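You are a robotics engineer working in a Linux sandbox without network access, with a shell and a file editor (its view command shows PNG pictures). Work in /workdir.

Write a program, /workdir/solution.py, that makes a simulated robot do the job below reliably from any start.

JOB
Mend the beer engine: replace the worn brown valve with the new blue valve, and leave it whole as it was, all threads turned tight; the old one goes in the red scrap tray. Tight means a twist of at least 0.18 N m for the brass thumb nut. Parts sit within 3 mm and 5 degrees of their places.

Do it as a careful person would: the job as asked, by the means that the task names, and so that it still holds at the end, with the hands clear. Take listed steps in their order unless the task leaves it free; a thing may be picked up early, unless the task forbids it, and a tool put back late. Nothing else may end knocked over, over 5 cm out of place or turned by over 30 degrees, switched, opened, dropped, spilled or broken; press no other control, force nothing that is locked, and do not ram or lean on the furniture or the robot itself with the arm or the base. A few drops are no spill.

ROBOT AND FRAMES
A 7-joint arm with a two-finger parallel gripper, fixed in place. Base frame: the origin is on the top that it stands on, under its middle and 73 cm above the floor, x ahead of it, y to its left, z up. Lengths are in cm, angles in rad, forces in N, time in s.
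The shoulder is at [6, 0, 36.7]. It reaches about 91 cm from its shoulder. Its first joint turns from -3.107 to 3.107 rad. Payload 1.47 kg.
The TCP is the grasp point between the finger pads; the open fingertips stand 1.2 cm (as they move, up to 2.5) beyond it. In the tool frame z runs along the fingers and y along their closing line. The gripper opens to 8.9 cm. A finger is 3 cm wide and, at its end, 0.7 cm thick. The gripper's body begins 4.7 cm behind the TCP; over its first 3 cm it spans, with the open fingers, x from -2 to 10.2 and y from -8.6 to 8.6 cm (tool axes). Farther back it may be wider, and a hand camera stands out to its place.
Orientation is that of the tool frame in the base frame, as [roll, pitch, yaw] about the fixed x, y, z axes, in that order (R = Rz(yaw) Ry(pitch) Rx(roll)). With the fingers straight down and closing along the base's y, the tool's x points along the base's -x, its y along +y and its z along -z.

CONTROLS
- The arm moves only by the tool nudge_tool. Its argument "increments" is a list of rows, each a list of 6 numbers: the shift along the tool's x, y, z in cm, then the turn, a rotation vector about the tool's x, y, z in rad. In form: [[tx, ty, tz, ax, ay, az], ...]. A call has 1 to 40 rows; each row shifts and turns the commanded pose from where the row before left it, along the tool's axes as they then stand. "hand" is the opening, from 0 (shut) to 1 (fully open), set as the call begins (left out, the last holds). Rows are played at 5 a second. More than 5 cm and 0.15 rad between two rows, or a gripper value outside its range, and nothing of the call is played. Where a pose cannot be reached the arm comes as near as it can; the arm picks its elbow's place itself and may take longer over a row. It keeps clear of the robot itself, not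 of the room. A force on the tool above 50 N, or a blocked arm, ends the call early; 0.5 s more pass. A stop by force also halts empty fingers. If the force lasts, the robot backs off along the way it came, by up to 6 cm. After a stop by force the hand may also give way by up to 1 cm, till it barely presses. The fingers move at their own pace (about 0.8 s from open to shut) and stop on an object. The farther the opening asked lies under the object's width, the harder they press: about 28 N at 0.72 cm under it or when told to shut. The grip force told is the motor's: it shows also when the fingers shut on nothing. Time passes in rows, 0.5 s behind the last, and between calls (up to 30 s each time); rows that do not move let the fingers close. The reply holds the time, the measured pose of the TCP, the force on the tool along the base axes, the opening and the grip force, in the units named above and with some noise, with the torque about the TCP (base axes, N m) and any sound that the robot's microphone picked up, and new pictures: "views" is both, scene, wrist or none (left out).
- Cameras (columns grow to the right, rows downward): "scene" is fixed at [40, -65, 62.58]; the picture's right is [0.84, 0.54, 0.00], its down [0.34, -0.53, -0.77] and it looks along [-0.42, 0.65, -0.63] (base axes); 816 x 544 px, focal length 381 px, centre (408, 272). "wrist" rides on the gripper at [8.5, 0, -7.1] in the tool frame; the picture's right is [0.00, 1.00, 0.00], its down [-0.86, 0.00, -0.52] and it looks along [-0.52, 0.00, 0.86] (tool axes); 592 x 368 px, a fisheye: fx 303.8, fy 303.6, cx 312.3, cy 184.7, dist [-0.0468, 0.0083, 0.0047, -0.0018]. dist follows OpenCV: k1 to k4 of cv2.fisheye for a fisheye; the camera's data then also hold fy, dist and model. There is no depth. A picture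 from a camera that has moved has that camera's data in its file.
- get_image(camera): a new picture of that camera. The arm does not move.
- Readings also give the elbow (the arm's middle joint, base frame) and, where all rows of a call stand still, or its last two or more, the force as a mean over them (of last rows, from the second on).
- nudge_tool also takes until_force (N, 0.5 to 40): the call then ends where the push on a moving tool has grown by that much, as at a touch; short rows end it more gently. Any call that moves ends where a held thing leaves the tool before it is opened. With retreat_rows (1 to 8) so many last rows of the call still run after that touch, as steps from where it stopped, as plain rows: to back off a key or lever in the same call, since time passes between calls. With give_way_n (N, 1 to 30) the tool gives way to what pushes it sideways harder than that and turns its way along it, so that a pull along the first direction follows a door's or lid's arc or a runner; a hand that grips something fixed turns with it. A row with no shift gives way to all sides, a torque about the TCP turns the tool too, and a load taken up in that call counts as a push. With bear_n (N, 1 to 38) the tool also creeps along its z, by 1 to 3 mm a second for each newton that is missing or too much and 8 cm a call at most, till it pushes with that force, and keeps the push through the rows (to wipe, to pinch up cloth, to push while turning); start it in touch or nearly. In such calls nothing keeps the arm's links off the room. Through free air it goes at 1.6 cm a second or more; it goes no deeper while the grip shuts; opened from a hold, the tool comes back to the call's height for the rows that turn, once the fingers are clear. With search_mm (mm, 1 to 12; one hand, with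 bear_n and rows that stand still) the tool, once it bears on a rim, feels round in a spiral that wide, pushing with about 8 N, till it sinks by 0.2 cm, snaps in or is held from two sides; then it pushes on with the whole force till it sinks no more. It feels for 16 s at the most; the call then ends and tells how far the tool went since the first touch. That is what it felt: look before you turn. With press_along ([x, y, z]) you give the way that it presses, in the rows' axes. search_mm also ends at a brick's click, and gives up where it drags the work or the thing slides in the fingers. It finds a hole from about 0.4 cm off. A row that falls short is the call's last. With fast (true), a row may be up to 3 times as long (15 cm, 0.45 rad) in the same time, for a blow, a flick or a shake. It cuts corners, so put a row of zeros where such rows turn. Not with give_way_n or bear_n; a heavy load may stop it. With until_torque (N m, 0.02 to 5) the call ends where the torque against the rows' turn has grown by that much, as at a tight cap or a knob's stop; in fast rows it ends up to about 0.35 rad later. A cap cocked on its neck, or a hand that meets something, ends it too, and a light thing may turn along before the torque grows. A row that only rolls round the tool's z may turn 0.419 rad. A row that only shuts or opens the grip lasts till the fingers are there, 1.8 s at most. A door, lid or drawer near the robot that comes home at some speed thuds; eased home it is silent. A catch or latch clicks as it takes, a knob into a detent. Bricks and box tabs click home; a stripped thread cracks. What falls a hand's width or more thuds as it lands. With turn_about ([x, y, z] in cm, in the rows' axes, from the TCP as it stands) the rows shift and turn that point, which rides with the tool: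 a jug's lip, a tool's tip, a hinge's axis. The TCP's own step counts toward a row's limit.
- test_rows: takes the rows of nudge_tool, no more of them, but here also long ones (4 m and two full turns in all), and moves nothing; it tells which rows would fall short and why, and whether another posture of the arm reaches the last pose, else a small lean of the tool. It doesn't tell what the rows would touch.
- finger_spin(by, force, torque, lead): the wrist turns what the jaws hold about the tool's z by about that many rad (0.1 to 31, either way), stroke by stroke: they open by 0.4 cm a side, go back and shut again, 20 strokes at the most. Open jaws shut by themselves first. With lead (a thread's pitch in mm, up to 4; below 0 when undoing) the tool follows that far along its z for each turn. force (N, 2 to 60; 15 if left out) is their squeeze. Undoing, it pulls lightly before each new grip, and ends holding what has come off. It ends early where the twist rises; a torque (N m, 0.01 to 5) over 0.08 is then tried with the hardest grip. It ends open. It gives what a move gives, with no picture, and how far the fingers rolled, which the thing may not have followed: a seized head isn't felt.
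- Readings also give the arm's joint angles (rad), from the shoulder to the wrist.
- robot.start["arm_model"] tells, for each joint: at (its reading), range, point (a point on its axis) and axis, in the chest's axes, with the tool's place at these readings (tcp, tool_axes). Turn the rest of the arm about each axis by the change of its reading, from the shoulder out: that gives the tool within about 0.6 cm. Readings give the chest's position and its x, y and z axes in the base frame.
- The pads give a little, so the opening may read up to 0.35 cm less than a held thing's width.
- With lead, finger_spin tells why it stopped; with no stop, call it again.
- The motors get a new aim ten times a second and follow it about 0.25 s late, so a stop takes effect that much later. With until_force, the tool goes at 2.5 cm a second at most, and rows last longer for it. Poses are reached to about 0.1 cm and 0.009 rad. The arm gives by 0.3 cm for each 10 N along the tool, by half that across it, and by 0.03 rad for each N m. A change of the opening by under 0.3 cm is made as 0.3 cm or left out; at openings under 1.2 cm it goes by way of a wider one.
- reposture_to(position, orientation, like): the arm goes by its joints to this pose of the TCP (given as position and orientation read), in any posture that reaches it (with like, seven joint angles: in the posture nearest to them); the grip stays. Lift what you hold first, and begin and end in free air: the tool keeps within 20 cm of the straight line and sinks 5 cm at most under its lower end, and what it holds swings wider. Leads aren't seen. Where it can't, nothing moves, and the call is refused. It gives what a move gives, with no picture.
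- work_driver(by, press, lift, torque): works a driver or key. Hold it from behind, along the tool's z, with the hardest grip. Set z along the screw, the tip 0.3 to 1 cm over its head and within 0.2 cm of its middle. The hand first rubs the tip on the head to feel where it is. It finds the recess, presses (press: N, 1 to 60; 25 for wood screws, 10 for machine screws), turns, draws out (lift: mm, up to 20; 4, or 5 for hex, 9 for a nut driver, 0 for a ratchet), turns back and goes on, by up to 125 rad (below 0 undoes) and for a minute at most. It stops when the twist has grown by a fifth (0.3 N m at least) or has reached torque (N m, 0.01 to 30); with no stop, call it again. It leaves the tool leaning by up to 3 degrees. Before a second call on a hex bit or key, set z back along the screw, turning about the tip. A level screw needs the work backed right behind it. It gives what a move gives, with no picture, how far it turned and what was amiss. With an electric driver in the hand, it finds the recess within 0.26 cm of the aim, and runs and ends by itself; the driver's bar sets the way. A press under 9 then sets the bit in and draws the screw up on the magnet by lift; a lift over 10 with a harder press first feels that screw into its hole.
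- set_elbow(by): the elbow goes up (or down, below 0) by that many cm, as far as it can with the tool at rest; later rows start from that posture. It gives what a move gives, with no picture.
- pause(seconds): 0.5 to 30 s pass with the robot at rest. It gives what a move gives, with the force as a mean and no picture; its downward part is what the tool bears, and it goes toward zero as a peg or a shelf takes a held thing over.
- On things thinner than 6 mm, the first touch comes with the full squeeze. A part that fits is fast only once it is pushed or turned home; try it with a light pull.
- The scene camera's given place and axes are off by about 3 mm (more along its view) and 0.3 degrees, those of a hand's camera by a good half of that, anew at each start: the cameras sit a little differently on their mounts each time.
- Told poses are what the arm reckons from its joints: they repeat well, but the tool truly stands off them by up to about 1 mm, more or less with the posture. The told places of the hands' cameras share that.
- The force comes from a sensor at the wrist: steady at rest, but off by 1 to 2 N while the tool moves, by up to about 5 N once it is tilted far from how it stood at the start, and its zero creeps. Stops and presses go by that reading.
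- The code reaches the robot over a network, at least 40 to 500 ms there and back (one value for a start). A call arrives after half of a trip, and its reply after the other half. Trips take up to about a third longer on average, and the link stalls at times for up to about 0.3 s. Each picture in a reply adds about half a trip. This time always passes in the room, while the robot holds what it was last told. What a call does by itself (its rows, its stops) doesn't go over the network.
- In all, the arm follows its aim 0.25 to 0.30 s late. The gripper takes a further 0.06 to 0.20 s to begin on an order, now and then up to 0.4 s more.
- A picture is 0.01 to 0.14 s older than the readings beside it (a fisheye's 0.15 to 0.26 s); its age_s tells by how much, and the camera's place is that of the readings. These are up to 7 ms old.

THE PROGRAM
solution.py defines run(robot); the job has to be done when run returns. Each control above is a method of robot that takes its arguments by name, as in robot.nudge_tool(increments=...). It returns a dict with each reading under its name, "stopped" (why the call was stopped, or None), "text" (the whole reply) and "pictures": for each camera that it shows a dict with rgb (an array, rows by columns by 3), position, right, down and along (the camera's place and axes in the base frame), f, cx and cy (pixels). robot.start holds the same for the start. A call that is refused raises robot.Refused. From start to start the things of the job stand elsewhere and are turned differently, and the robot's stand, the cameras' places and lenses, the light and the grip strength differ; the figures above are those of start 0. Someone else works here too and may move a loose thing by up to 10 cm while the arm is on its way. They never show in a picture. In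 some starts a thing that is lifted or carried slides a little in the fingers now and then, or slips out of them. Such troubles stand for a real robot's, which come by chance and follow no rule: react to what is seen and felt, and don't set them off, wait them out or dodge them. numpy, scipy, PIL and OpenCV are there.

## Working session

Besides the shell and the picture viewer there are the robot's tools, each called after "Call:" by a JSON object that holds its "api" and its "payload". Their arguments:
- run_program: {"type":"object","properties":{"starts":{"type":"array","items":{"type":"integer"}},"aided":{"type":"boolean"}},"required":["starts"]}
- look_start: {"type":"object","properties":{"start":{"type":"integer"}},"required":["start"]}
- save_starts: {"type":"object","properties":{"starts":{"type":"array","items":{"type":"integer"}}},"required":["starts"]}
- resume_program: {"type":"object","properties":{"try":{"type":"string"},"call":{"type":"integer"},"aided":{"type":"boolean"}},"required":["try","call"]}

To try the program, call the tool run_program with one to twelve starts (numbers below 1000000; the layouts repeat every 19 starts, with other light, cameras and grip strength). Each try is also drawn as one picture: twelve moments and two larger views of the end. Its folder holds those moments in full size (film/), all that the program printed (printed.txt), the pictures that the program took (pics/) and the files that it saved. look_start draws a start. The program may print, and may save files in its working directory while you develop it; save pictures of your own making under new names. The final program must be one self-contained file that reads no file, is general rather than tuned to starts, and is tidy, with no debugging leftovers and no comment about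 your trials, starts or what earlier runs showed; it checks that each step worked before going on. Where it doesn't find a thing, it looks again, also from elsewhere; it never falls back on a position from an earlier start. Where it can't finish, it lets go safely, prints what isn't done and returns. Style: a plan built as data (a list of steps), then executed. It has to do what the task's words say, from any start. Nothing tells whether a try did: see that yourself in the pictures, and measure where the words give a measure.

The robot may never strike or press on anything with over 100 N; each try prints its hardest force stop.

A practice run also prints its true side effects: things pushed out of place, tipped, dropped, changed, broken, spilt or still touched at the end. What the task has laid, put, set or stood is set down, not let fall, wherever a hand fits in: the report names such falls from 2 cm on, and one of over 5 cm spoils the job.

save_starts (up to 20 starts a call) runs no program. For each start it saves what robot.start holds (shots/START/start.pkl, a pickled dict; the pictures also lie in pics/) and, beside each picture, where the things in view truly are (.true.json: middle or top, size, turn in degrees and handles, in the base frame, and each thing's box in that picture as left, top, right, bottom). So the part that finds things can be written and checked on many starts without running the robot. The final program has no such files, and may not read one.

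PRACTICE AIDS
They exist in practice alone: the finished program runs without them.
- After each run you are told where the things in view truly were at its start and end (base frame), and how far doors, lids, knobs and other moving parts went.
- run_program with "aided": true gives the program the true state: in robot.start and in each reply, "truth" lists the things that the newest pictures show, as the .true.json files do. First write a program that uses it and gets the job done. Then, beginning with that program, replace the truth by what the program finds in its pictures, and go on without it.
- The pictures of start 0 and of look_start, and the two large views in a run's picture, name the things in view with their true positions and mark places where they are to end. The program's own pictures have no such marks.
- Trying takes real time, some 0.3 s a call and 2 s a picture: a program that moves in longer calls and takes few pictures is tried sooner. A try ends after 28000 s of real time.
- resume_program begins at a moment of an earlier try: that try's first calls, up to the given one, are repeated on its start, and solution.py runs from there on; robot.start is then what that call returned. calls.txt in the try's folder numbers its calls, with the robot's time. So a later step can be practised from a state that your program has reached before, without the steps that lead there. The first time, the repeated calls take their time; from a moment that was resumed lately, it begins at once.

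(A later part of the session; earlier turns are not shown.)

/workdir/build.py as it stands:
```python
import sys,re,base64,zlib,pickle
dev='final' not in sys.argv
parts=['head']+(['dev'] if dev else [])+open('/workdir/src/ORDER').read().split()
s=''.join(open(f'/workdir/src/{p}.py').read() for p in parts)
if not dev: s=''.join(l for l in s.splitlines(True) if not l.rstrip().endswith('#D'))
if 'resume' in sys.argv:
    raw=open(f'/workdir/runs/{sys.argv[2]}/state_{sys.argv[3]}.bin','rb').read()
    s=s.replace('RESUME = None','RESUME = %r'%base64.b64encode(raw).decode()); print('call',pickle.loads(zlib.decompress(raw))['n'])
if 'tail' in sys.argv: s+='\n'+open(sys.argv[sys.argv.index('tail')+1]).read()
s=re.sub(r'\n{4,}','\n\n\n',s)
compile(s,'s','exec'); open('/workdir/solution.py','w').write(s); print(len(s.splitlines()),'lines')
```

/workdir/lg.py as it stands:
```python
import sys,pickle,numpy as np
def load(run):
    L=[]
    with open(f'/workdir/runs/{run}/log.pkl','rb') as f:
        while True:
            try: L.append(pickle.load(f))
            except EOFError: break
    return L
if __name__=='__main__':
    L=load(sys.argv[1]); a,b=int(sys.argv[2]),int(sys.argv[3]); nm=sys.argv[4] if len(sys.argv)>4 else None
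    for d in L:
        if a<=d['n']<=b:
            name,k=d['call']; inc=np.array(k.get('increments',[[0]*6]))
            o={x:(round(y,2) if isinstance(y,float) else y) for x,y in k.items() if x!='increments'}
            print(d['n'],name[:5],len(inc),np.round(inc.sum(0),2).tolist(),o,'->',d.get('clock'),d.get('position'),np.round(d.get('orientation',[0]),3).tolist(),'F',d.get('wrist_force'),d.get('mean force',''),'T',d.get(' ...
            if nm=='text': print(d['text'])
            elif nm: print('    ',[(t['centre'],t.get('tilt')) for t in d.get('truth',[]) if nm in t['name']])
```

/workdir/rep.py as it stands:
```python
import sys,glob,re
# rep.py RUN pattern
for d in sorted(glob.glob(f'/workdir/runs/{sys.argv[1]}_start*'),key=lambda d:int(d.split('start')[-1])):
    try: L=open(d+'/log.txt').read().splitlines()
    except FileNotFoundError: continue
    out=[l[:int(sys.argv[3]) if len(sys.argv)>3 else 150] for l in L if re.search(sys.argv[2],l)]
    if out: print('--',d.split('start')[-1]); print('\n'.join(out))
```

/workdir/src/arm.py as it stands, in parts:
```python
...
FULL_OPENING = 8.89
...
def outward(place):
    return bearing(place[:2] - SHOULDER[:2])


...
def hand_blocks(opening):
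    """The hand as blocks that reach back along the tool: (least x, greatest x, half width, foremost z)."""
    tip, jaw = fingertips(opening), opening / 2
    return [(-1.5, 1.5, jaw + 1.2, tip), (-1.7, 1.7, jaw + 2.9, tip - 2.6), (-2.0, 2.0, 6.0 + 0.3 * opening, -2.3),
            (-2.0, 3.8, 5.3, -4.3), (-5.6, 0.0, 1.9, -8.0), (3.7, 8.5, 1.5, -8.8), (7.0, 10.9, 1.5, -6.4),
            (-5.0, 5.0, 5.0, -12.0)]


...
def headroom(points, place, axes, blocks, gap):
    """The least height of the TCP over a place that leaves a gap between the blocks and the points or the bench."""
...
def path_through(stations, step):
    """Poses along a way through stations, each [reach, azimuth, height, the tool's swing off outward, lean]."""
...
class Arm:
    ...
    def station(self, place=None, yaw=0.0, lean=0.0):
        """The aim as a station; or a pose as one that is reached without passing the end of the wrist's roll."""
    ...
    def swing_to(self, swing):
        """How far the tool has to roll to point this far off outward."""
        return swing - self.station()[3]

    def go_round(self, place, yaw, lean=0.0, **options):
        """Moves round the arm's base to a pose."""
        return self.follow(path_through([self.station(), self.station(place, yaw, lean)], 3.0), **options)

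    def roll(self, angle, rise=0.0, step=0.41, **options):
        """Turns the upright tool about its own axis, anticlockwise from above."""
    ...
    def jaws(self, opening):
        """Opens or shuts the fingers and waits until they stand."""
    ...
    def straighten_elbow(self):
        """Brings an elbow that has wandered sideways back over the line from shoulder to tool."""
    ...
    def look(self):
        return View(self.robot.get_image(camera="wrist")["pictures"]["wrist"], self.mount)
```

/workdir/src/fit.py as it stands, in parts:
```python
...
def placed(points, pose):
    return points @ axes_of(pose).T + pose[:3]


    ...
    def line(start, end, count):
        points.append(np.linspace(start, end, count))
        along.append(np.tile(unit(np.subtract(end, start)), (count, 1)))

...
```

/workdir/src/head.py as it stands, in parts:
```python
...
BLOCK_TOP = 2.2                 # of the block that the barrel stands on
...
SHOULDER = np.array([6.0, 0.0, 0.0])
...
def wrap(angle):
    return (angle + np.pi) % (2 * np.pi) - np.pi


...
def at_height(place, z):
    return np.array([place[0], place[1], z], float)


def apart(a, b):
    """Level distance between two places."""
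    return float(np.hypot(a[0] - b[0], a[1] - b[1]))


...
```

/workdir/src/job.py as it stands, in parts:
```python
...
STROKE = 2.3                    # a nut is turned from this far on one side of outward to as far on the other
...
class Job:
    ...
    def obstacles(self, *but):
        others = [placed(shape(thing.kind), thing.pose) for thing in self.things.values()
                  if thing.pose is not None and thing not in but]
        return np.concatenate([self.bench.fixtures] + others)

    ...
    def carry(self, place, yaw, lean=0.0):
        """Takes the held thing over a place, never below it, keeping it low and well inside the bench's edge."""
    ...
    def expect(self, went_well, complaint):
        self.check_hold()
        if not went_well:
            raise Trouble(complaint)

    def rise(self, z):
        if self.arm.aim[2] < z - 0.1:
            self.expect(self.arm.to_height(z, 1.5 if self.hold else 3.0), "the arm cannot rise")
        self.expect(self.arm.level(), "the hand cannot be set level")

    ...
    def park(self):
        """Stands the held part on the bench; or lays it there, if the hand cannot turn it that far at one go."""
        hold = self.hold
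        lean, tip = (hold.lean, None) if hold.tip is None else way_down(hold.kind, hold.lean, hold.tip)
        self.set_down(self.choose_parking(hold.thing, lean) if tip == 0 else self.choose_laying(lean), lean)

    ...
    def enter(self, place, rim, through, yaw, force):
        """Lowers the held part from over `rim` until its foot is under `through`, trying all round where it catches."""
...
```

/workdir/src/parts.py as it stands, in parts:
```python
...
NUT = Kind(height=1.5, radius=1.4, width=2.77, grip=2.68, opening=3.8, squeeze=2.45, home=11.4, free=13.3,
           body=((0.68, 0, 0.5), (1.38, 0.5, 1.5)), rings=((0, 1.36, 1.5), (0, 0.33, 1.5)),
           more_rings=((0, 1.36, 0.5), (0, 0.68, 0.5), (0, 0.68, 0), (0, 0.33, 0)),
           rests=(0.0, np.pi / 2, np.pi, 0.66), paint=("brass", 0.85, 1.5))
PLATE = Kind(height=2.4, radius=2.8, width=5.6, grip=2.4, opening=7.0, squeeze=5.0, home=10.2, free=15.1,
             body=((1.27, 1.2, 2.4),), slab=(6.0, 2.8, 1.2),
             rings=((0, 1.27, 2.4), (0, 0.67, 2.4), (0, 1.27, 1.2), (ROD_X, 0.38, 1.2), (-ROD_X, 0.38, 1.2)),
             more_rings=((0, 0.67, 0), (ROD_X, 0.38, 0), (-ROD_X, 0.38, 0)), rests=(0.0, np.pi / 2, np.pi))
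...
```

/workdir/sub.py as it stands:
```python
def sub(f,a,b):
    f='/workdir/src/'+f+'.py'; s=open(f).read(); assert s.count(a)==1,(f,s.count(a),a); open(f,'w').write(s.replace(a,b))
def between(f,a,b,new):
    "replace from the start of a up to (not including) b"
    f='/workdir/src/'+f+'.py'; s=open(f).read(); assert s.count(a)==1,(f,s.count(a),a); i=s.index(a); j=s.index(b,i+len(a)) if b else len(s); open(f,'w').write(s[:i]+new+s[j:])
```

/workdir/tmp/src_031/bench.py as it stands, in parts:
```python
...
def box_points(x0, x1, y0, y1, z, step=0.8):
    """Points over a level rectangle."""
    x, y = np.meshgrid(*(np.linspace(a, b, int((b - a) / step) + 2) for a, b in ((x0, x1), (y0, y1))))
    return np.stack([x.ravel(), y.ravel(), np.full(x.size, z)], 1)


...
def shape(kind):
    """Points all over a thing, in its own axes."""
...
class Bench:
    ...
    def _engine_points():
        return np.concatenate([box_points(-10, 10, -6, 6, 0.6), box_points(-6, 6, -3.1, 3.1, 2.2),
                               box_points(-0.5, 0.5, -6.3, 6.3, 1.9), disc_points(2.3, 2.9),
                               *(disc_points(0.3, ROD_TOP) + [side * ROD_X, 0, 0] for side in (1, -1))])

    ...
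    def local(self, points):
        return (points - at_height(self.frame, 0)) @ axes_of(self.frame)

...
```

```bash
cd /workdir && python3 lg.py 027_start10 632 644 | cut -c1-290; awk '$1>=590 && $1<=690' runs/027_start10/log.txt | cut -c1-200; grep -l "above 50\|50 N" runs/03*/log.txt; grep -h '!! stopped' runs/0{27,30,31,32}*/log.txt | cut -d' ' -f4- | sed 's/row [0-9]*/row/' | sort | uniq -c
```

```text
632 nudge 1 [0.0, 0.0, 0.0, 0.0, 0.0, 0.0] {'hand': 0.28} -> 933.9 [38.66, -4.27, 14.34] [3.14, 0.003, 2.168] F [0.1, 0.1, 1.8] [0.58, 0.18, 1.55] T [0.0, 0.06, 0.01] w 2.76 16.9 
633 nudge 16 [0.0, 0.0, 0.07, 0.0, 0.0, 4.6] {'until_torque': 0.12} -> 938.5 [38.67, -4.27, 14.27] [-3.14, 0.0, -2.43] F [0.8, 0.4, 1.2]  T [-0.04, 0.06, 0.03] w 2.76 17.1 
634 nudge 1 [0.0, 0.0, 0.0, 0.0, 0.0, 0.0] {'hand': 0.43} -> 939.7 [38.67, -4.27, 14.26] [-3.14, 0.0, -2.43] F [0.4, -0.1, 1.2] [0.53, 0.04, 1.21] T [0.01, 0.04, 0.01] w 3.76 0.1 
635 nudge 12 [0.0, 0.0, 0.0, 0.0, 0.0, -4.6] {} -> 942.6 [38.65, -4.27, 14.27] [3.138, 0.005, 2.177] F [0.3, -0.1, 1.0]  T [0.01, 0.03, 0.02] w 3.76 0.1 
636 nudge 2 [0.0, 0.0, 0.0, 0.0, 0.0, 0.0] {} -> 943.6 [38.64, -4.27, 14.27] [3.138, 0.005, 2.171] F [0.1, 0.4, 1.1] [0.34, 0.15, 1.15] T [-0.07, -0.01, 0.03] w 3.76 0.1 
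637 nudge 1 [0.0, 0.0, 0.0, 0.0, 0.0, 0.0] {'hand': 0.28} -> 945.0 [38.65, -4.27, 14.27] [3.138, 0.005, 2.169] F [0.7, 0.5, 1.1] [0.41, 0.2, 1.4] T [-0.05, 0.01, 0.02] w 2.72 18.3 
638 nudge 16 [0.0, 0.0, 0.07, 0.0, 0.0, 4.6] {'until_torque': 0.12} -> 949.5 [38.65, -4.26, 14.19] [-3.138, 0.0, -2.428] F [0.6, -0.4, 1.8]  T [-0.02, 0.06, -0.01] w 2.72 18.3 
639 nudge 1 [0.0, 0.0, 0.0, 0.0, 0.0, 0.0] {'hand': 0.43} -> 950.5 [38.65, -4.26, 14.19] [-3.138, 0.0, -2.428] F [0.5, 0.3, 1.3] [0.51, 0.1, 1.35] T [-0.03, 0.07, 0.02] w 3.84 0.1 
640 nudge 12 [0.0, 0.0, 0.0, 0.0, 0.0, -4.6] {} -> 953.0 [38.63, -4.33, 14.21] [-3.142, -0.001, 0.758] F [0.3, 0.2, 1.3]  T [-0.04, 0.02, 0.02] w 3.84 0.1 stopped in row 10: the force on the tool passed its limit at
641 nudge 2 [0.0, 0.0, -0.03, 0.0, 0.0, 0.0] {} -> 954.0 [38.64, -4.32, 14.23] [-3.142, -0.001, 0.756] F [0.3, 0.4, 1.4]  T [-0.07, 0.02, 0.02] w 3.84 0.0 
642 nudge 2 [0.04, -0.05, -0.01, 0.0, -0.0, -0.0] {} -> 954.9 [38.64, -4.33, 14.22] [-3.142, -0.001, 0.756] F [0.2, 0.0, 1.4]  T [-0.01, 0.01, 0.02] w 3.84 0.0 
643 nudge 2 [0.05, -0.05, -0.02, 0.0, -0.0, -0.0] {} -> 955.9 [38.64, -4.22, 14.32] [-3.142, -0.001, 0.756] F [0.4, 0.2, 1.3]  T [-0.03, 0.03, 0.02] w 3.84 0.0 
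644 nudge 2 [-0.03, 0.03, 0.08, 0.0, -0.0, -0.0] {} -> 956.9 [38.65, -4.24, 14.21] [-3.141, -0.002, 0.765] F [0.5, 0.2, 1.2]  T [-0.03, 0.06, 0.01] w 3.84 0.0 
595 863s hold near nut [-0.008 0.00 2.61] -0.00 seen [-0.15 -0.013 2.69] w 2.72 H[0.03 -0.07 2.61]t0
595 863s carry 36 [2.00 2.00 2.00 2.00 2.00 2.00 2.00 3.72 4.80 9.40 13.40 14.80]
599 874s track near nut slid [0.012 0.06 -0.013] 0.78 H[-0.05 -0.010 2.69]t0
608 884s enter near nut [0.00 0.00] [-0.03 0.001] [38.65 -4.26 12.19 2.17 0.000 -0.000] [0.30 -0.40 0.80] False T(0.05 -0.04 z12.2 t0 y-13.0)
609 885s rests [38.65 -4.25 12.06 2.17 0.000 -0.000] [1.10 0.00 -0.30] T(0.05 -0.05 z12.0 t0 y-13.0)
610 891s on 0 True [0.10 0.30 1.50] 0.04 [38.65 -4.27 14.59] T(0.06 -0.04 z11.9 t0 y84.0)
615 902s on 1 True [-0.10 -0.30 1.40] 0.01 [38.66 -4.30 14.51] T(0.06 -0.04 z11.9 t0 y-180.0)
620 914s on 2 True [0.30 -0.10 1.40] 0.04 [38.65 -4.27 14.42] T(0.06 -0.04 z11.8 t0 y-83.0)
621 915s tug True 0.00 [0.10 -0.30 1.20]
627 927s on 3 True [0.40 0.30 1.30] 0.00 [38.67 -4.27 14.38] T(0.06 -0.04 z11.7 t0 y13.0)
633 938s on 4 True [0.80 0.40 1.20] 0.03 [38.67 -4.27 14.27] T(0.06 -0.04 z11.6 t0 y110.0)
638 950s on 5 True [0.60 -0.40 1.80] -0.01 [38.65 -4.26 14.19] T(0.06 -0.04 z11.6 t0 y-153.0)
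640 953s !! stopped in row 10: the force on the tool passed its limit at 50 N (the readings are from after the stop); the commanded pose is now the measured one
646 961s on 6 True [-0.30 0.00 1.90] -0.01 [38.64 -4.26 14.16] T(0.06 -0.04 z11.5 t0 y24.0)
655 976s on 7 True [1.40 -2.40 1.80] 0.03 [38.62 -4.25 14.14] T(0.06 -0.04 z11.4 t0 y119.0)
657 978s == 15 tighten near nut
668 992s see near nut [38.59 -4.21 11.40 0.00 0.00 0.00] 0.78 moved [-0.05 0.05] T(0.11 -0.09 z11.4 t0 y119.0)
676 1000s see near nut [38.58 -4.20 11.40 0.00 0.00 0.00] 0.68 moved [-0.012 0.004] T(0.12 -0.10 z11.4 t0 y119.0)
      1 stopped in row: the force on the tool passed its limit at 50 N (the readings are from after the stop); the commanded pose is now the measured one
     10 stopped in row: the held thing left the tool; the commanded pose is now the measured one
```

```bash
cd /workdir && cp -r src tmp/src_032 && cat > e1.py <<'E'
from sub import sub, between
between('job','    def travel(self','    def carry(self','''    def cross(self, place, yaw, lean, opening):
        """Takes the empty hand up and across to over a place. False if that is beyond the arm."""
        arm, points = self.arm, self.obstacles()
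        blocks = hand_blocks(max(arm.width, opening or 0))
        path = path_through([arm.station(), arm.station(place, yaw, lean)], 1.0)
        z = max(place[2], 19.0, *(headroom(points, *pose, blocks, 1.4) for pose in path))
        self.rise(z)
        arm.untwist()
        options = {} if opening is None else {"hand": opening / FULL_OPENING}
        arrived = arm.go_round(at_height(place, z), yaw, lean, **options)
        self.expect(not arm.reading["stopped"], "the hand meets something on its way")
        return arrived

    def travel(self, place, yaw, lean=0.0, opening=None):
        """Like `cross`; if the arm cannot lean on the way, it goes upright and leans once it is there."""
        if not self.cross(place, yaw, lean, opening):
            self.cross(place, yaw, 0.0, opening)
            self.expect(self.cross(place, yaw, lean, opening), "the arm cannot get across")

''')
between('arm','    def straighten_elbow','    def look(self)','''    def untwist(self):
        """Brings back an elbow that has wandered sideways, or a wrist that has flipped over."""
        joints = self.reading["joint angles"]
        if (abs(joints[2]) > 0.25 or abs(joints[4]) > 1.5) and apart(self.aim, SHOULDER) > 24 and abs(self.lean) < 0.35:
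            azimuth = outward(self.aim)
            like = [azimuth, joints[1], 0.0, joints[3], 0.0, abs(joints[5]), float(wrap(azimuth - self.yaw))]
            orientation = Rotation.from_matrix(self.aim_axes).as_euler("xyz").tolist()
            with suppress(self.robot.Refused):
                self.reading = self.robot.reposture_to(position=self.aim.tolist(), orientation=orientation, like=like)

''')
sub('job','arm.straighten_elbow()\n        if not self.sight','arm.untwist()\n        if not self.sight')
sub('parts','rests=(0.0, 0.25, 1.76)','rests=(0.0, 0.25, 0.75, 1.76)')
sub('job','sunk = np.clip(-0.2 - placed(shape(kind), pose)[:, 2].min(), 0, 0.4)','''own = placed(shape(kind), pose)
        sunk = np.clip((self.bench.ground(own) - own[:, 2]).max() - 0.2, 0, 0.4)''')
sub('bench','''    def mark(self, place):''','''    def ground(self, points):
        """The height of the bench, or of the engine's base, under these places."""
        return BASE[2] * (np.abs(self.local(points)[..., :2]) < np.subtract(BASE[:2], 0.3)).all(-1)

    def mark(self, place):''')
sub('bench','box_points(-10, 10, -6, 6, 0.6), box_points(-6, 6, -3.1, 3.1, 2.2),','box_points(-x, x, -y, y, z), box_points(-6, 6, -3.1, 3.1, BLOCK_TOP),')
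sub('bench','''    def _engine_points():
''','''    def _engine_points():
        x, y, z = BASE
''')
sub('bench','''        beyond = np.maximum(np.abs(self.cells[..., 0]) - 10, np.abs(self.cells[..., 1]) - 6)
''','''        beyond = (np.abs(self.cells[..., :2]) - BASE[:2]).max(-1)
''')
sub('bench','(np.abs(self.cells[..., :2]) < [12.5, 8.5]).all(-1)','(np.abs(self.cells[..., :2]) - BASE[:2] < 2.5).all(-1)')
sub('head','ROD_X = 4.6 ','BASE = (10.0, 6.0, 0.6)         # the engine\'s base: half length, half width, top\nROD_X = 4.6 ')
sub('job','''                 and arm.line(place, axes, 0.3, until_force=6))
''','''                 and (arm.line(place, axes, 0.3, until_force=6) or np.linalg.norm(arm.place - place) < 0.4))
''')
sub('job','self.enter(barrel, PLATE.home, PLATE.home - 0.8, self.frame[3], 3)','self.enter(barrel, PLATE.home, PLATE.home - 2.4, self.frame[3], 3)')
sub('job','STACK = (','EASED = 3.5                     # with this opening the fingers turn round a nut and clear the gland\nSTACK = (')
sub('job','''        for stroke in range(14):
            arm.roll(''','''        for stroke in range(14):
            arm.jaws(EASED)
            arm.roll(''')
sub('job','''                return self.park()
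            arm.jaws(NUT.opening)
''','''                return self.park()
''')
sub('job','''        arm.jaws(NUT.opening)
        arm.roll(arm.swing_to(STROKE))''','''        arm.jaws(EASED)
        arm.roll(arm.swing_to(STROKE))''')
E
python3 e1.py && python3 build.py && grep -n "straighten" src/*.py t*.py exp/*.py | head
```

```text
1969 lines
```

Call:
{"api": "run_program", "payload": {"starts": [38,39,40,41,42,43,44,45,46,47,48,49], "aided": true}}

```text
start 38: the program ran to its end; ended at 282 s after 134 calls; force stops 0; side effects: none; picture: runs/033_start38/film.png
truly, at the start (base frame, cm): blue valve middle [4.4, -20.5, 1.2], turned -26.0 degrees; clear barrel middle [5.7, -35.0, 6.2], turned -90.0 degrees; piston middle [5.7, -35.0, 8.7], turned -90.0 degrees; top plate middle [5.7, -35.0, 11.4], turned -90.0 degrees; brass thumb nut middle [5.7, -30.4, 12.1], turned -90.0 degrees; brass thumb nut middle [5.7, -39.6, 12.1], turned -90.0 degrees; scrap tray top [4.9, -52.2, 0.4], turned -2.0 degrees; leaflet middle [29.4, -42.2, 13.3], turned -88.0 degrees
truly, at the end (base frame, cm): blue valve middle [4.4, -20.5, 1.2], turned -26.0 degrees; clear barrel middle [5.7, -35.0, 6.2], turned -90.0 degrees; piston middle [5.7, -35.0, 8.7], turned -90.0 degrees; top plate middle [5.7, -35.0, 11.4], turned -90.0 degrees; brass thumb nut middle [12.5, -5.1, 0.8], turned -111.0 degrees; brass thumb nut middle [5.7, -39.6, 12.1], turned -90.0 degrees; scrap tray top [4.9, -52.2, 0.4], turned -2.0 degrees; leaflet middle [29.4, -42.2, 13.3], turned -88.0 degrees
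Trying again: the near nut slipped out of the fingers.
Trying again: there is no room to grip the near nut.
Trying again: there is no room to grip the near nut.
Trying again: there is no room to grip the near nut.
Stopped: there is no room to grip the near nut. Not done: unscrew near nut; unscrew far nut; remove top plate; remove piston; remove barrel; scrap old valve; fit_valve new valve; fit_barrel barrel; fit_piston piston; fit_plate top plate; run_on far nut; run_on near nut; tighten near nut; tighten far nut; tighten near nut; withdraw

start 39: the program ran to its end; ended at 1321 s after 841 calls; force stops 0; side effects: none; picture: runs/033_start39/film.png
truly, at the start (base frame, cm): blue valve middle [36.8, 30.3, 1.2], turned 14.0 degrees; clear barrel middle [20.7, 28.8, 6.2], turned 45.0 degrees; piston middle [20.7, 28.8, 8.7], turned 45.0 degrees; top plate middle [20.7, 28.8, 11.4], turned 45.0 degrees; brass thumb nut middle [17.5, 25.5, 12.1], turned 45.0 degrees; brass thumb nut middle [24.0, 32.0, 12.1], turned 45.0 degrees; scrap tray top [37.4, 43.6, 0.4], turned -25.0 degrees; leaflet middle [8.1, 47.6, 13.3], turned 52.0 degrees; red scrap tray middle [37.4, 43.6, 1.4], turned -25.0 degrees
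truly, at the end (base frame, cm): clear barrel middle [20.8, 28.8, 6.2], turned 25.0 degrees; piston middle [20.8, 28.8, 8.7], turned 45.0 degrees; top plate middle [20.7, 28.8, 11.4], turned 45.0 degrees; brass thumb nut middle [17.5, 25.5, 12.2], turned -125.0 degrees; brass thumb nut middle [24.0, 32.0, 12.2], turned -93.0 degrees; worn brown valve middle [37.5, 43.7, 1.6], turned 51.0 degrees; scrap tray top [37.4, 43.6, 0.4], turned -25.0 degrees; leaflet middle [8.1, 47.6, 13.3], turned 52.0 degrees; red scrap tray middle [37.4, 43.6, 1.4], turned -25.0 degrees
The beer engine is mended.

start 40: the program ran to its end; ended at 1824 s after 991 calls; force stops 0; side effects: none; picture: runs/033_start40/film.png
truly, at the start (base frame, cm): blue valve middle [38.4, -16.0, 1.2], turned -164.0 degrees; clear barrel middle [28.8, -20.7, 6.2], turned -45.0 degrees; piston middle [28.8, -20.7, 8.7], turned -45.0 degrees; top plate middle [28.8, -20.7, 11.4], turned -45.0 degrees; brass thumb nut middle [25.5, -17.5, 12.1], turned -45.0 degrees; brass thumb nut middle [32.0, -24.0, 12.1], turned -45.0 degrees; scrap tray top [51.1, -38.0, 0.4], turned -45.0 degrees
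truly, at the end (base frame, cm): clear barrel middle [28.7, -20.6, 6.2], turned -16.0 degrees; piston middle [28.7, -20.7, 8.7], turned -45.0 degrees; top plate middle [28.8, -20.7, 11.4], turned -45.0 degrees; brass thumb nut middle [25.5, -17.5, 12.2], turned 149.0 degrees; brass thumb nut middle [32.0, -24.0, 12.2], turned 17.0 degrees; worn brown valve middle [51.7, -38.6, 1.6], turned 13.0 degrees; scrap tray top [51.3, -38.3, 0.4], turned -44.0 degrees; leaflet middle [41.4, 0.0, 13.3], turned -45.0 degrees; red scrap tray middle [51.3, -38.3, 1.4], turned -44.0 degrees
Trying again: the far nut slipped out of the fingers.
Trying again: the old valve slipped out of the fingers.
The beer engine is mended.

start 41: the program ran to its end; ended at 1299 s after 850 calls; force stops 0; side effects: none; picture: runs/033_start41/film.png
truly, at the start (base frame, cm): blue valve middle [28.9, -22.7, 1.2], turned 151.0 degrees; clear barrel middle [24.3, -35.0, 6.2], turned 90.0 degrees; piston middle [24.3, -35.0, 8.7], turned 90.0 degrees; top plate middle [24.3, -35.0, 11.4], turned 90.0 degrees; brass thumb nut middle [24.3, -39.6, 12.1], turned 90.0 degrees; brass thumb nut middle [24.3, -30.4, 12.1], turned 90.0 degrees; scrap tray top [22.9, -12.0, 0.4], turned 146.0 degrees; leaflet middle [2.4, -39.9, 13.3], turned 94.0 degrees
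truly, at the end (base frame, cm): clear barrel middle [24.3, -35.1, 6.2], turned 89.0 degrees; piston middle [24.3, -35.0, 8.7], turned 85.0 degrees; top plate middle [24.3, -35.0, 11.4], turned 90.0 degrees; brass thumb nut middle [24.3, -39.6, 12.2], turned -54.0 degrees; brass thumb nut middle [24.3, -30.4, 12.2], turned -78.0 degrees; worn brown valve middle [25.5, -13.8, 1.6], turned 132.0 degrees; scrap tray top [22.9, -12.0, 0.4], turned 146.0 degrees; leaflet middle [2.4, -39.9, 13.3], turned 94.0 degrees; red scrap tray middle [22.9, -12.0, 1.4], turned 146.0 degrees
truly, parts that move: orange gas valve turns from 0 (shut) to 90 (open) degrees: 0 at the start, 0 to 0 on the way, 0 at the end
The beer engine is mended.

start 42: the program ran to its end; ended at 1304 s after 883 calls; force stops 0; side effects: none; picture: runs/033_start42/film.png
truly, at the start (base frame, cm): blue valve middle [51.0, 2.3, 1.2], turned -24.0 degrees; clear barrel middle [35.0, 5.7, 6.2], turned 0.0 degrees; piston middle [35.0, 5.7, 8.7], turned 0.0 degrees; top plate middle [35.0, 5.7, 11.4], turned 0.0 degrees; brass thumb nut middle [30.4, 5.7, 12.1], turned 0.0 degrees; brass thumb nut middle [39.6, 5.7, 12.1], turned 0.0 degrees; scrap tray top [63.0, 9.2, 0.4], turned 0.0 degrees; leaflet middle [41.8, 30.6, 13.3], turned -1.0 degrees; red scrap tray middle [63.0, 9.2, 1.4], turned 0.0 degrees
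truly, at the end (base frame, cm): clear barrel middle [34.9, 5.7, 6.2], turned -10.0 degrees; piston middle [35.0, 5.7, 8.7], turned -10.0 degrees; top plate middle [35.0, 5.6, 11.4], turned 0.0 degrees; brass thumb nut middle [30.4, 5.7, 12.2], turned -168.0 degrees; brass thumb nut middle [39.6, 5.7, 12.2], turned -143.0 degrees; worn brown valve middle [63.0, 9.1, 1.6], turned -13.0 degrees; scrap tray top [63.0, 9.2, 0.4], turned 0.0 degrees; leaflet middle [41.8, 30.6, 13.3], turned -1.0 degrees; red scrap tray middle [63.0, 9.2, 1.4], turned 0.0 degrees
Trying again: the far nut slipped out of the fingers.
The beer engine is mended.

start 43: the program ran to its end; ended at 1460 s after 892 calls; force stops 0; side effects: none; picture: runs/033_start43/film.png
truly, at the start (base frame, cm): blue valve middle [50.7, -2.3, 1.2], turned -97.0 degrees; clear barrel middle [30.0, 5.7, 6.2], turned 0.0 degrees; piston middle [30.0, 5.7, 8.7], turned 0.0 degrees; top plate middle [30.0, 5.7, 11.4], turned 0.0 degrees; brass thumb nut middle [25.4, 5.7, 12.1], turned 0.0 degrees; brass thumb nut middle [34.6, 5.7, 12.1], turned 0.0 degrees; scrap tray top [55.3, 9.7, 0.4], turned -17.0 degrees; leaflet middle [35.2, 27.9, 13.3], turned 1.0 degrees; red scrap tray middle [55.3, 9.7, 1.4], turned -17.0 degrees
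truly, at the end (base frame, cm): clear barrel middle [30.1, 5.7, 6.2], turned 0.0 degrees; piston middle [30.1, 5.7, 8.7], turned -2.0 degrees; top plate middle [30.1, 5.7, 11.4], turned 0.0 degrees; brass thumb nut middle [25.4, 5.7, 12.1], turned 165.0 degrees; brass thumb nut middle [34.6, 5.7, 12.1], turned 157.0 degrees; worn brown valve middle [55.5, 9.6, 1.6], turned -29.0 degrees; scrap tray top [55.3, 9.7, 0.4], turned -17.0 degrees; leaflet middle [35.2, 27.9, 13.3], turned 1.0 degrees; red scrap tray middle [55.3, 9.7, 1.4], turned -17.0 degrees
The beer engine is mended.

start 44: the program ran to its end; ended at 2065 s after 1154 calls; force stops 0; side effects: none; picture: runs/033_start44/film.png
truly, at the start (base frame, cm): blue valve middle [42.4, -30.8, 1.2], turned 2.0 degrees; clear barrel middle [28.8, -20.7, 6.2], turned -45.0 degrees; piston middle [28.8, -20.7, 8.7], turned -45.0 degrees; top plate middle [28.8, -20.7, 11.4], turned -45.0 degrees; brass thumb nut middle [25.5, -17.5, 12.1], turned -45.0 degrees; brass thumb nut middle [32.0, -24.0, 12.1], turned -45.0 degrees; scrap tray top [51.1, -38.0, 0.4], turned -45.0 degrees; leaflet middle [39.4, -1.6, 13.3], turned -54.0 degrees
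truly, at the end (base frame, cm): clear barrel middle [28.8, -20.8, 6.2], turned -44.0 degrees; piston middle [28.8, -20.8, 8.7], turned -31.0 degrees; top plate middle [28.8, -20.8, 11.4], turned -45.0 degrees; brass thumb nut middle [25.5, -17.5, 12.2], turned 149.0 degrees; brass thumb nut middle [32.0, -24.0, 12.2], turned -74.0 degrees; worn brown valve middle [51.1, -38.1, 1.6], turned -59.0 degrees; scrap tray top [51.1, -38.0, 0.4], turned -45.0 degrees; leaflet middle [39.4, -1.6, 13.3], turned -54.0 degrees; red scrap tray middle [51.1, -38.0, 1.4], turned -45.0 degrees
Trying again: the top plate slipped out of the fingers.
Trying again: the far nut slipped out of the fingers.
The beer engine is mended.

start 45: the program ran to its end; ended at 1431 s after 883 calls; force stops 0; side effects: none; picture: runs/033_start45/film.png
truly, at the start (base frame, cm): blue valve middle [48.0, -1.6, 1.2], turned 95.0 degrees; clear barrel middle [35.0, 5.7, 6.2], turned 0.0 degrees; piston middle [35.0, 5.7, 8.7], turned 0.0 degrees; top plate middle [35.0, 5.7, 11.4], turned 0.0 degrees; brass thumb nut middle [30.4, 5.7, 12.1], turned 0.0 degrees; brass thumb nut middle [39.6, 5.7, 12.1], turned 0.0 degrees; scrap tray top [57.2, 0.4, 0.4], turned 96.0 degrees; leaflet middle [43.1, 23.7, 13.3], turned -2.0 degrees
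truly, at the end (base frame, cm): clear barrel middle [35.1, 5.7, 6.2], turned 5.0 degrees; piston middle [35.1, 5.7, 8.7], turned -4.0 degrees; top plate middle [35.1, 5.7, 11.4], turned 0.0 degrees; brass thumb nut middle [30.4, 5.7, 12.2], turned 82.0 degrees; brass thumb nut middle [39.6, 5.7, 12.2], turned -140.0 degrees; worn brown valve middle [57.3, 0.5, 1.6], turned -7.0 degrees; scrap tray top [57.2, 0.4, 0.4], turned 96.0 degrees; leaflet middle [43.1, 23.7, 13.3], turned -2.0 degrees; red scrap tray middle [57.2, 0.4, 1.4], turned 96.0 degrees
Trying again: the near nut slipped out of the fingers.
The beer engine is mended.

start 46: the program ran to its end; ended at 1308 s after 841 calls; force stops 0; side effects: none; picture: runs/033_start46/film.png
truly, at the start (base frame, cm): blue valve middle [36.2, 34.6, 1.2], turned -67.0 degrees; clear barrel middle [24.2, 25.2, 6.2], turned 45.0 degrees; piston middle [24.2, 25.2, 8.7], turned 45.0 degrees; top plate middle [24.2, 25.2, 11.4], turned 45.0 degrees; brass thumb nut middle [21.0, 22.0, 12.1], turned 45.0 degrees; brass thumb nut middle [27.5, 28.5, 12.1], turned 45.0 degrees; scrap tray top [41.6, 47.5, 0.4], turned 45.0 degrees
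truly, at the end (base frame, cm): clear barrel middle [24.3, 25.4, 6.2], turned 45.0 degrees; piston middle [24.3, 25.3, 8.7], turned 44.0 degrees; top plate middle [24.3, 25.2, 11.4], turned 45.0 degrees; brass thumb nut middle [21.0, 22.0, 12.2], turned -123.0 degrees; brass thumb nut middle [27.5, 28.5, 12.2], turned -93.0 degrees; worn brown valve middle [41.8, 47.5, 1.6], turned 33.0 degrees; scrap tray top [41.6, 47.5, 0.4], turned 45.0 degrees; leaflet middle [8.6, 41.6, 13.3], turned 45.0 degrees; red scrap tray middle [41.6, 47.5, 1.4], turned 45.0 degrees
The beer engine is mended.

start 47: the program ran to its end; ended at 1580 s after 980 calls; force stops 0; side effects: none; picture: runs/033_start47/film.png
truly, at the start (base frame, cm): blue valve middle [27.0, 42.4, 1.2], turned -175.0 degrees; clear barrel middle [20.7, 28.8, 6.2], turned 45.0 degrees; piston middle [20.7, 28.8, 8.7], turned 45.0 degrees; top plate middle [20.7, 28.8, 11.4], turned 45.0 degrees; brass thumb nut middle [17.5, 25.5, 12.1], turned 45.0 degrees; brass thumb nut middle [24.0, 32.0, 12.1], turned 45.0 degrees; scrap tray top [36.1, 49.2, 0.4], turned -156.0 degrees; leaflet middle [8.4, 50.6, 13.3], turned 42.0 degrees; red scrap tray middle [36.1, 49.2, 1.4], turned -156.0 degrees
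truly, at the end (base frame, cm): clear barrel middle [20.7, 28.8, 6.2], turned 28.0 degrees; piston middle [20.7, 28.8, 8.7], turned 45.0 degrees; top plate middle [20.8, 28.8, 11.4], turned 45.0 degrees; brass thumb nut middle [17.5, 25.5, 12.2], turned -128.0 degrees; brass thumb nut middle [24.0, 32.0, 12.2], turned -102.0 degrees; worn brown valve middle [36.0, 49.3, 1.6], turned 10.0 degrees; scrap tray top [36.1, 49.2, 0.4], turned -156.0 degrees; leaflet middle [8.4, 50.6, 13.3], turned 42.0 degrees; red scrap tray middle [36.1, 49.2, 1.4], turned -156.0 degrees
The beer engine is mended.

start 48: the program ran to its end; ended at 1324 s after 791 calls; force stops 0; side effects: none; picture: runs/033_start48/film.png
truly, at the start (base frame, cm): blue valve middle [30.8, -9.6, 1.2], turned 142.0 degrees; clear barrel middle [41.9, -7.5, 6.2], turned 135.0 degrees; piston middle [41.9, -7.5, 8.7], turned 135.0 degrees; top plate middle [41.9, -7.5, 11.4], turned 135.0 degrees; brass thumb nut middle [45.2, -10.8, 12.1], turned 135.0 degrees; brass thumb nut middle [38.7, -4.3, 12.1], turned 135.0 degrees; scrap tray top [26.6, 5.8, 0.4], turned -28.0 degrees; leaflet middle [28.7, -26.9, 13.3], turned 134.0 degrees; red scrap tray middle [26.6, 5.8, 1.4], turned -28.0 degrees
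truly, at the end (base frame, cm): clear barrel middle [42.0, -7.5, 6.2], turned 135.0 degrees; piston middle [42.0, -7.5, 8.7], turned 135.0 degrees; top plate middle [42.0, -7.5, 11.4], turned 134.0 degrees; brass thumb nut middle [45.2, -10.8, 12.2], turned -10.0 degrees; brass thumb nut middle [38.7, -4.3, 12.2], turned -44.0 degrees; worn brown valve middle [29.3, 4.4, 1.6], turned 138.0 degrees; scrap tray top [26.6, 5.8, 0.4], turned -28.0 degrees; leaflet middle [28.7, -26.9, 13.3], turned 134.0 degrees; red scrap tray middle [26.6, 5.8, 1.4], turned -28.0 degrees
truly, parts that move: orange gas valve turns from 0 (shut) to 90 (open) degrees: 0 at the start, 0 to 0 on the way, 0 at the end
The beer engine is mended.

start 49: the program ran to its end; ended at 1767 s after 1161 calls; force stops 0; side effects: none; picture: runs/033_start49/film.png
truly, at the start (base frame, cm): blue valve middle [26.9, 36.6, 1.2], turned 77.0 degrees; clear barrel middle [20.7, 21.7, 6.2], turned 45.0 degrees; piston middle [20.7, 21.7, 8.7], turned 45.0 degrees; top plate middle [20.7, 21.7, 11.4], turned 45.0 degrees; brass thumb nut middle [17.5, 18.5, 12.1], turned 45.0 degrees; brass thumb nut middle [24.0, 25.0, 12.1], turned 45.0 degrees; scrap tray top [38.0, 44.0, 0.4], turned 45.0 degrees; red scrap tray middle [38.0, 44.0, 1.4], turned 45.0 degrees
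truly, at the end (base frame, cm): clear barrel middle [20.8, 21.8, 6.2], turned 45.0 degrees; piston middle [20.8, 21.7, 8.7], turned 45.0 degrees; top plate middle [20.7, 21.7, 11.4], turned 45.0 degrees; brass thumb nut middle [17.5, 18.5, 12.1], turned 82.0 degrees; brass thumb nut middle [24.0, 25.0, 12.2], turned 101.0 degrees; worn brown valve middle [38.0, 44.1, 1.6], turned 33.0 degrees; scrap tray top [38.0, 44.0, 0.4], turned 45.0 degrees; leaflet middle [8.5, 42.6, 13.3], turned 44.0 degrees; red scrap tray middle [38.0, 44.0, 1.4], turned 45.0 degrees
Trying again: the near nut slipped out of the fingers.
Trying again: the top plate slipped out of the fingers.
The beer engine is mended.
```

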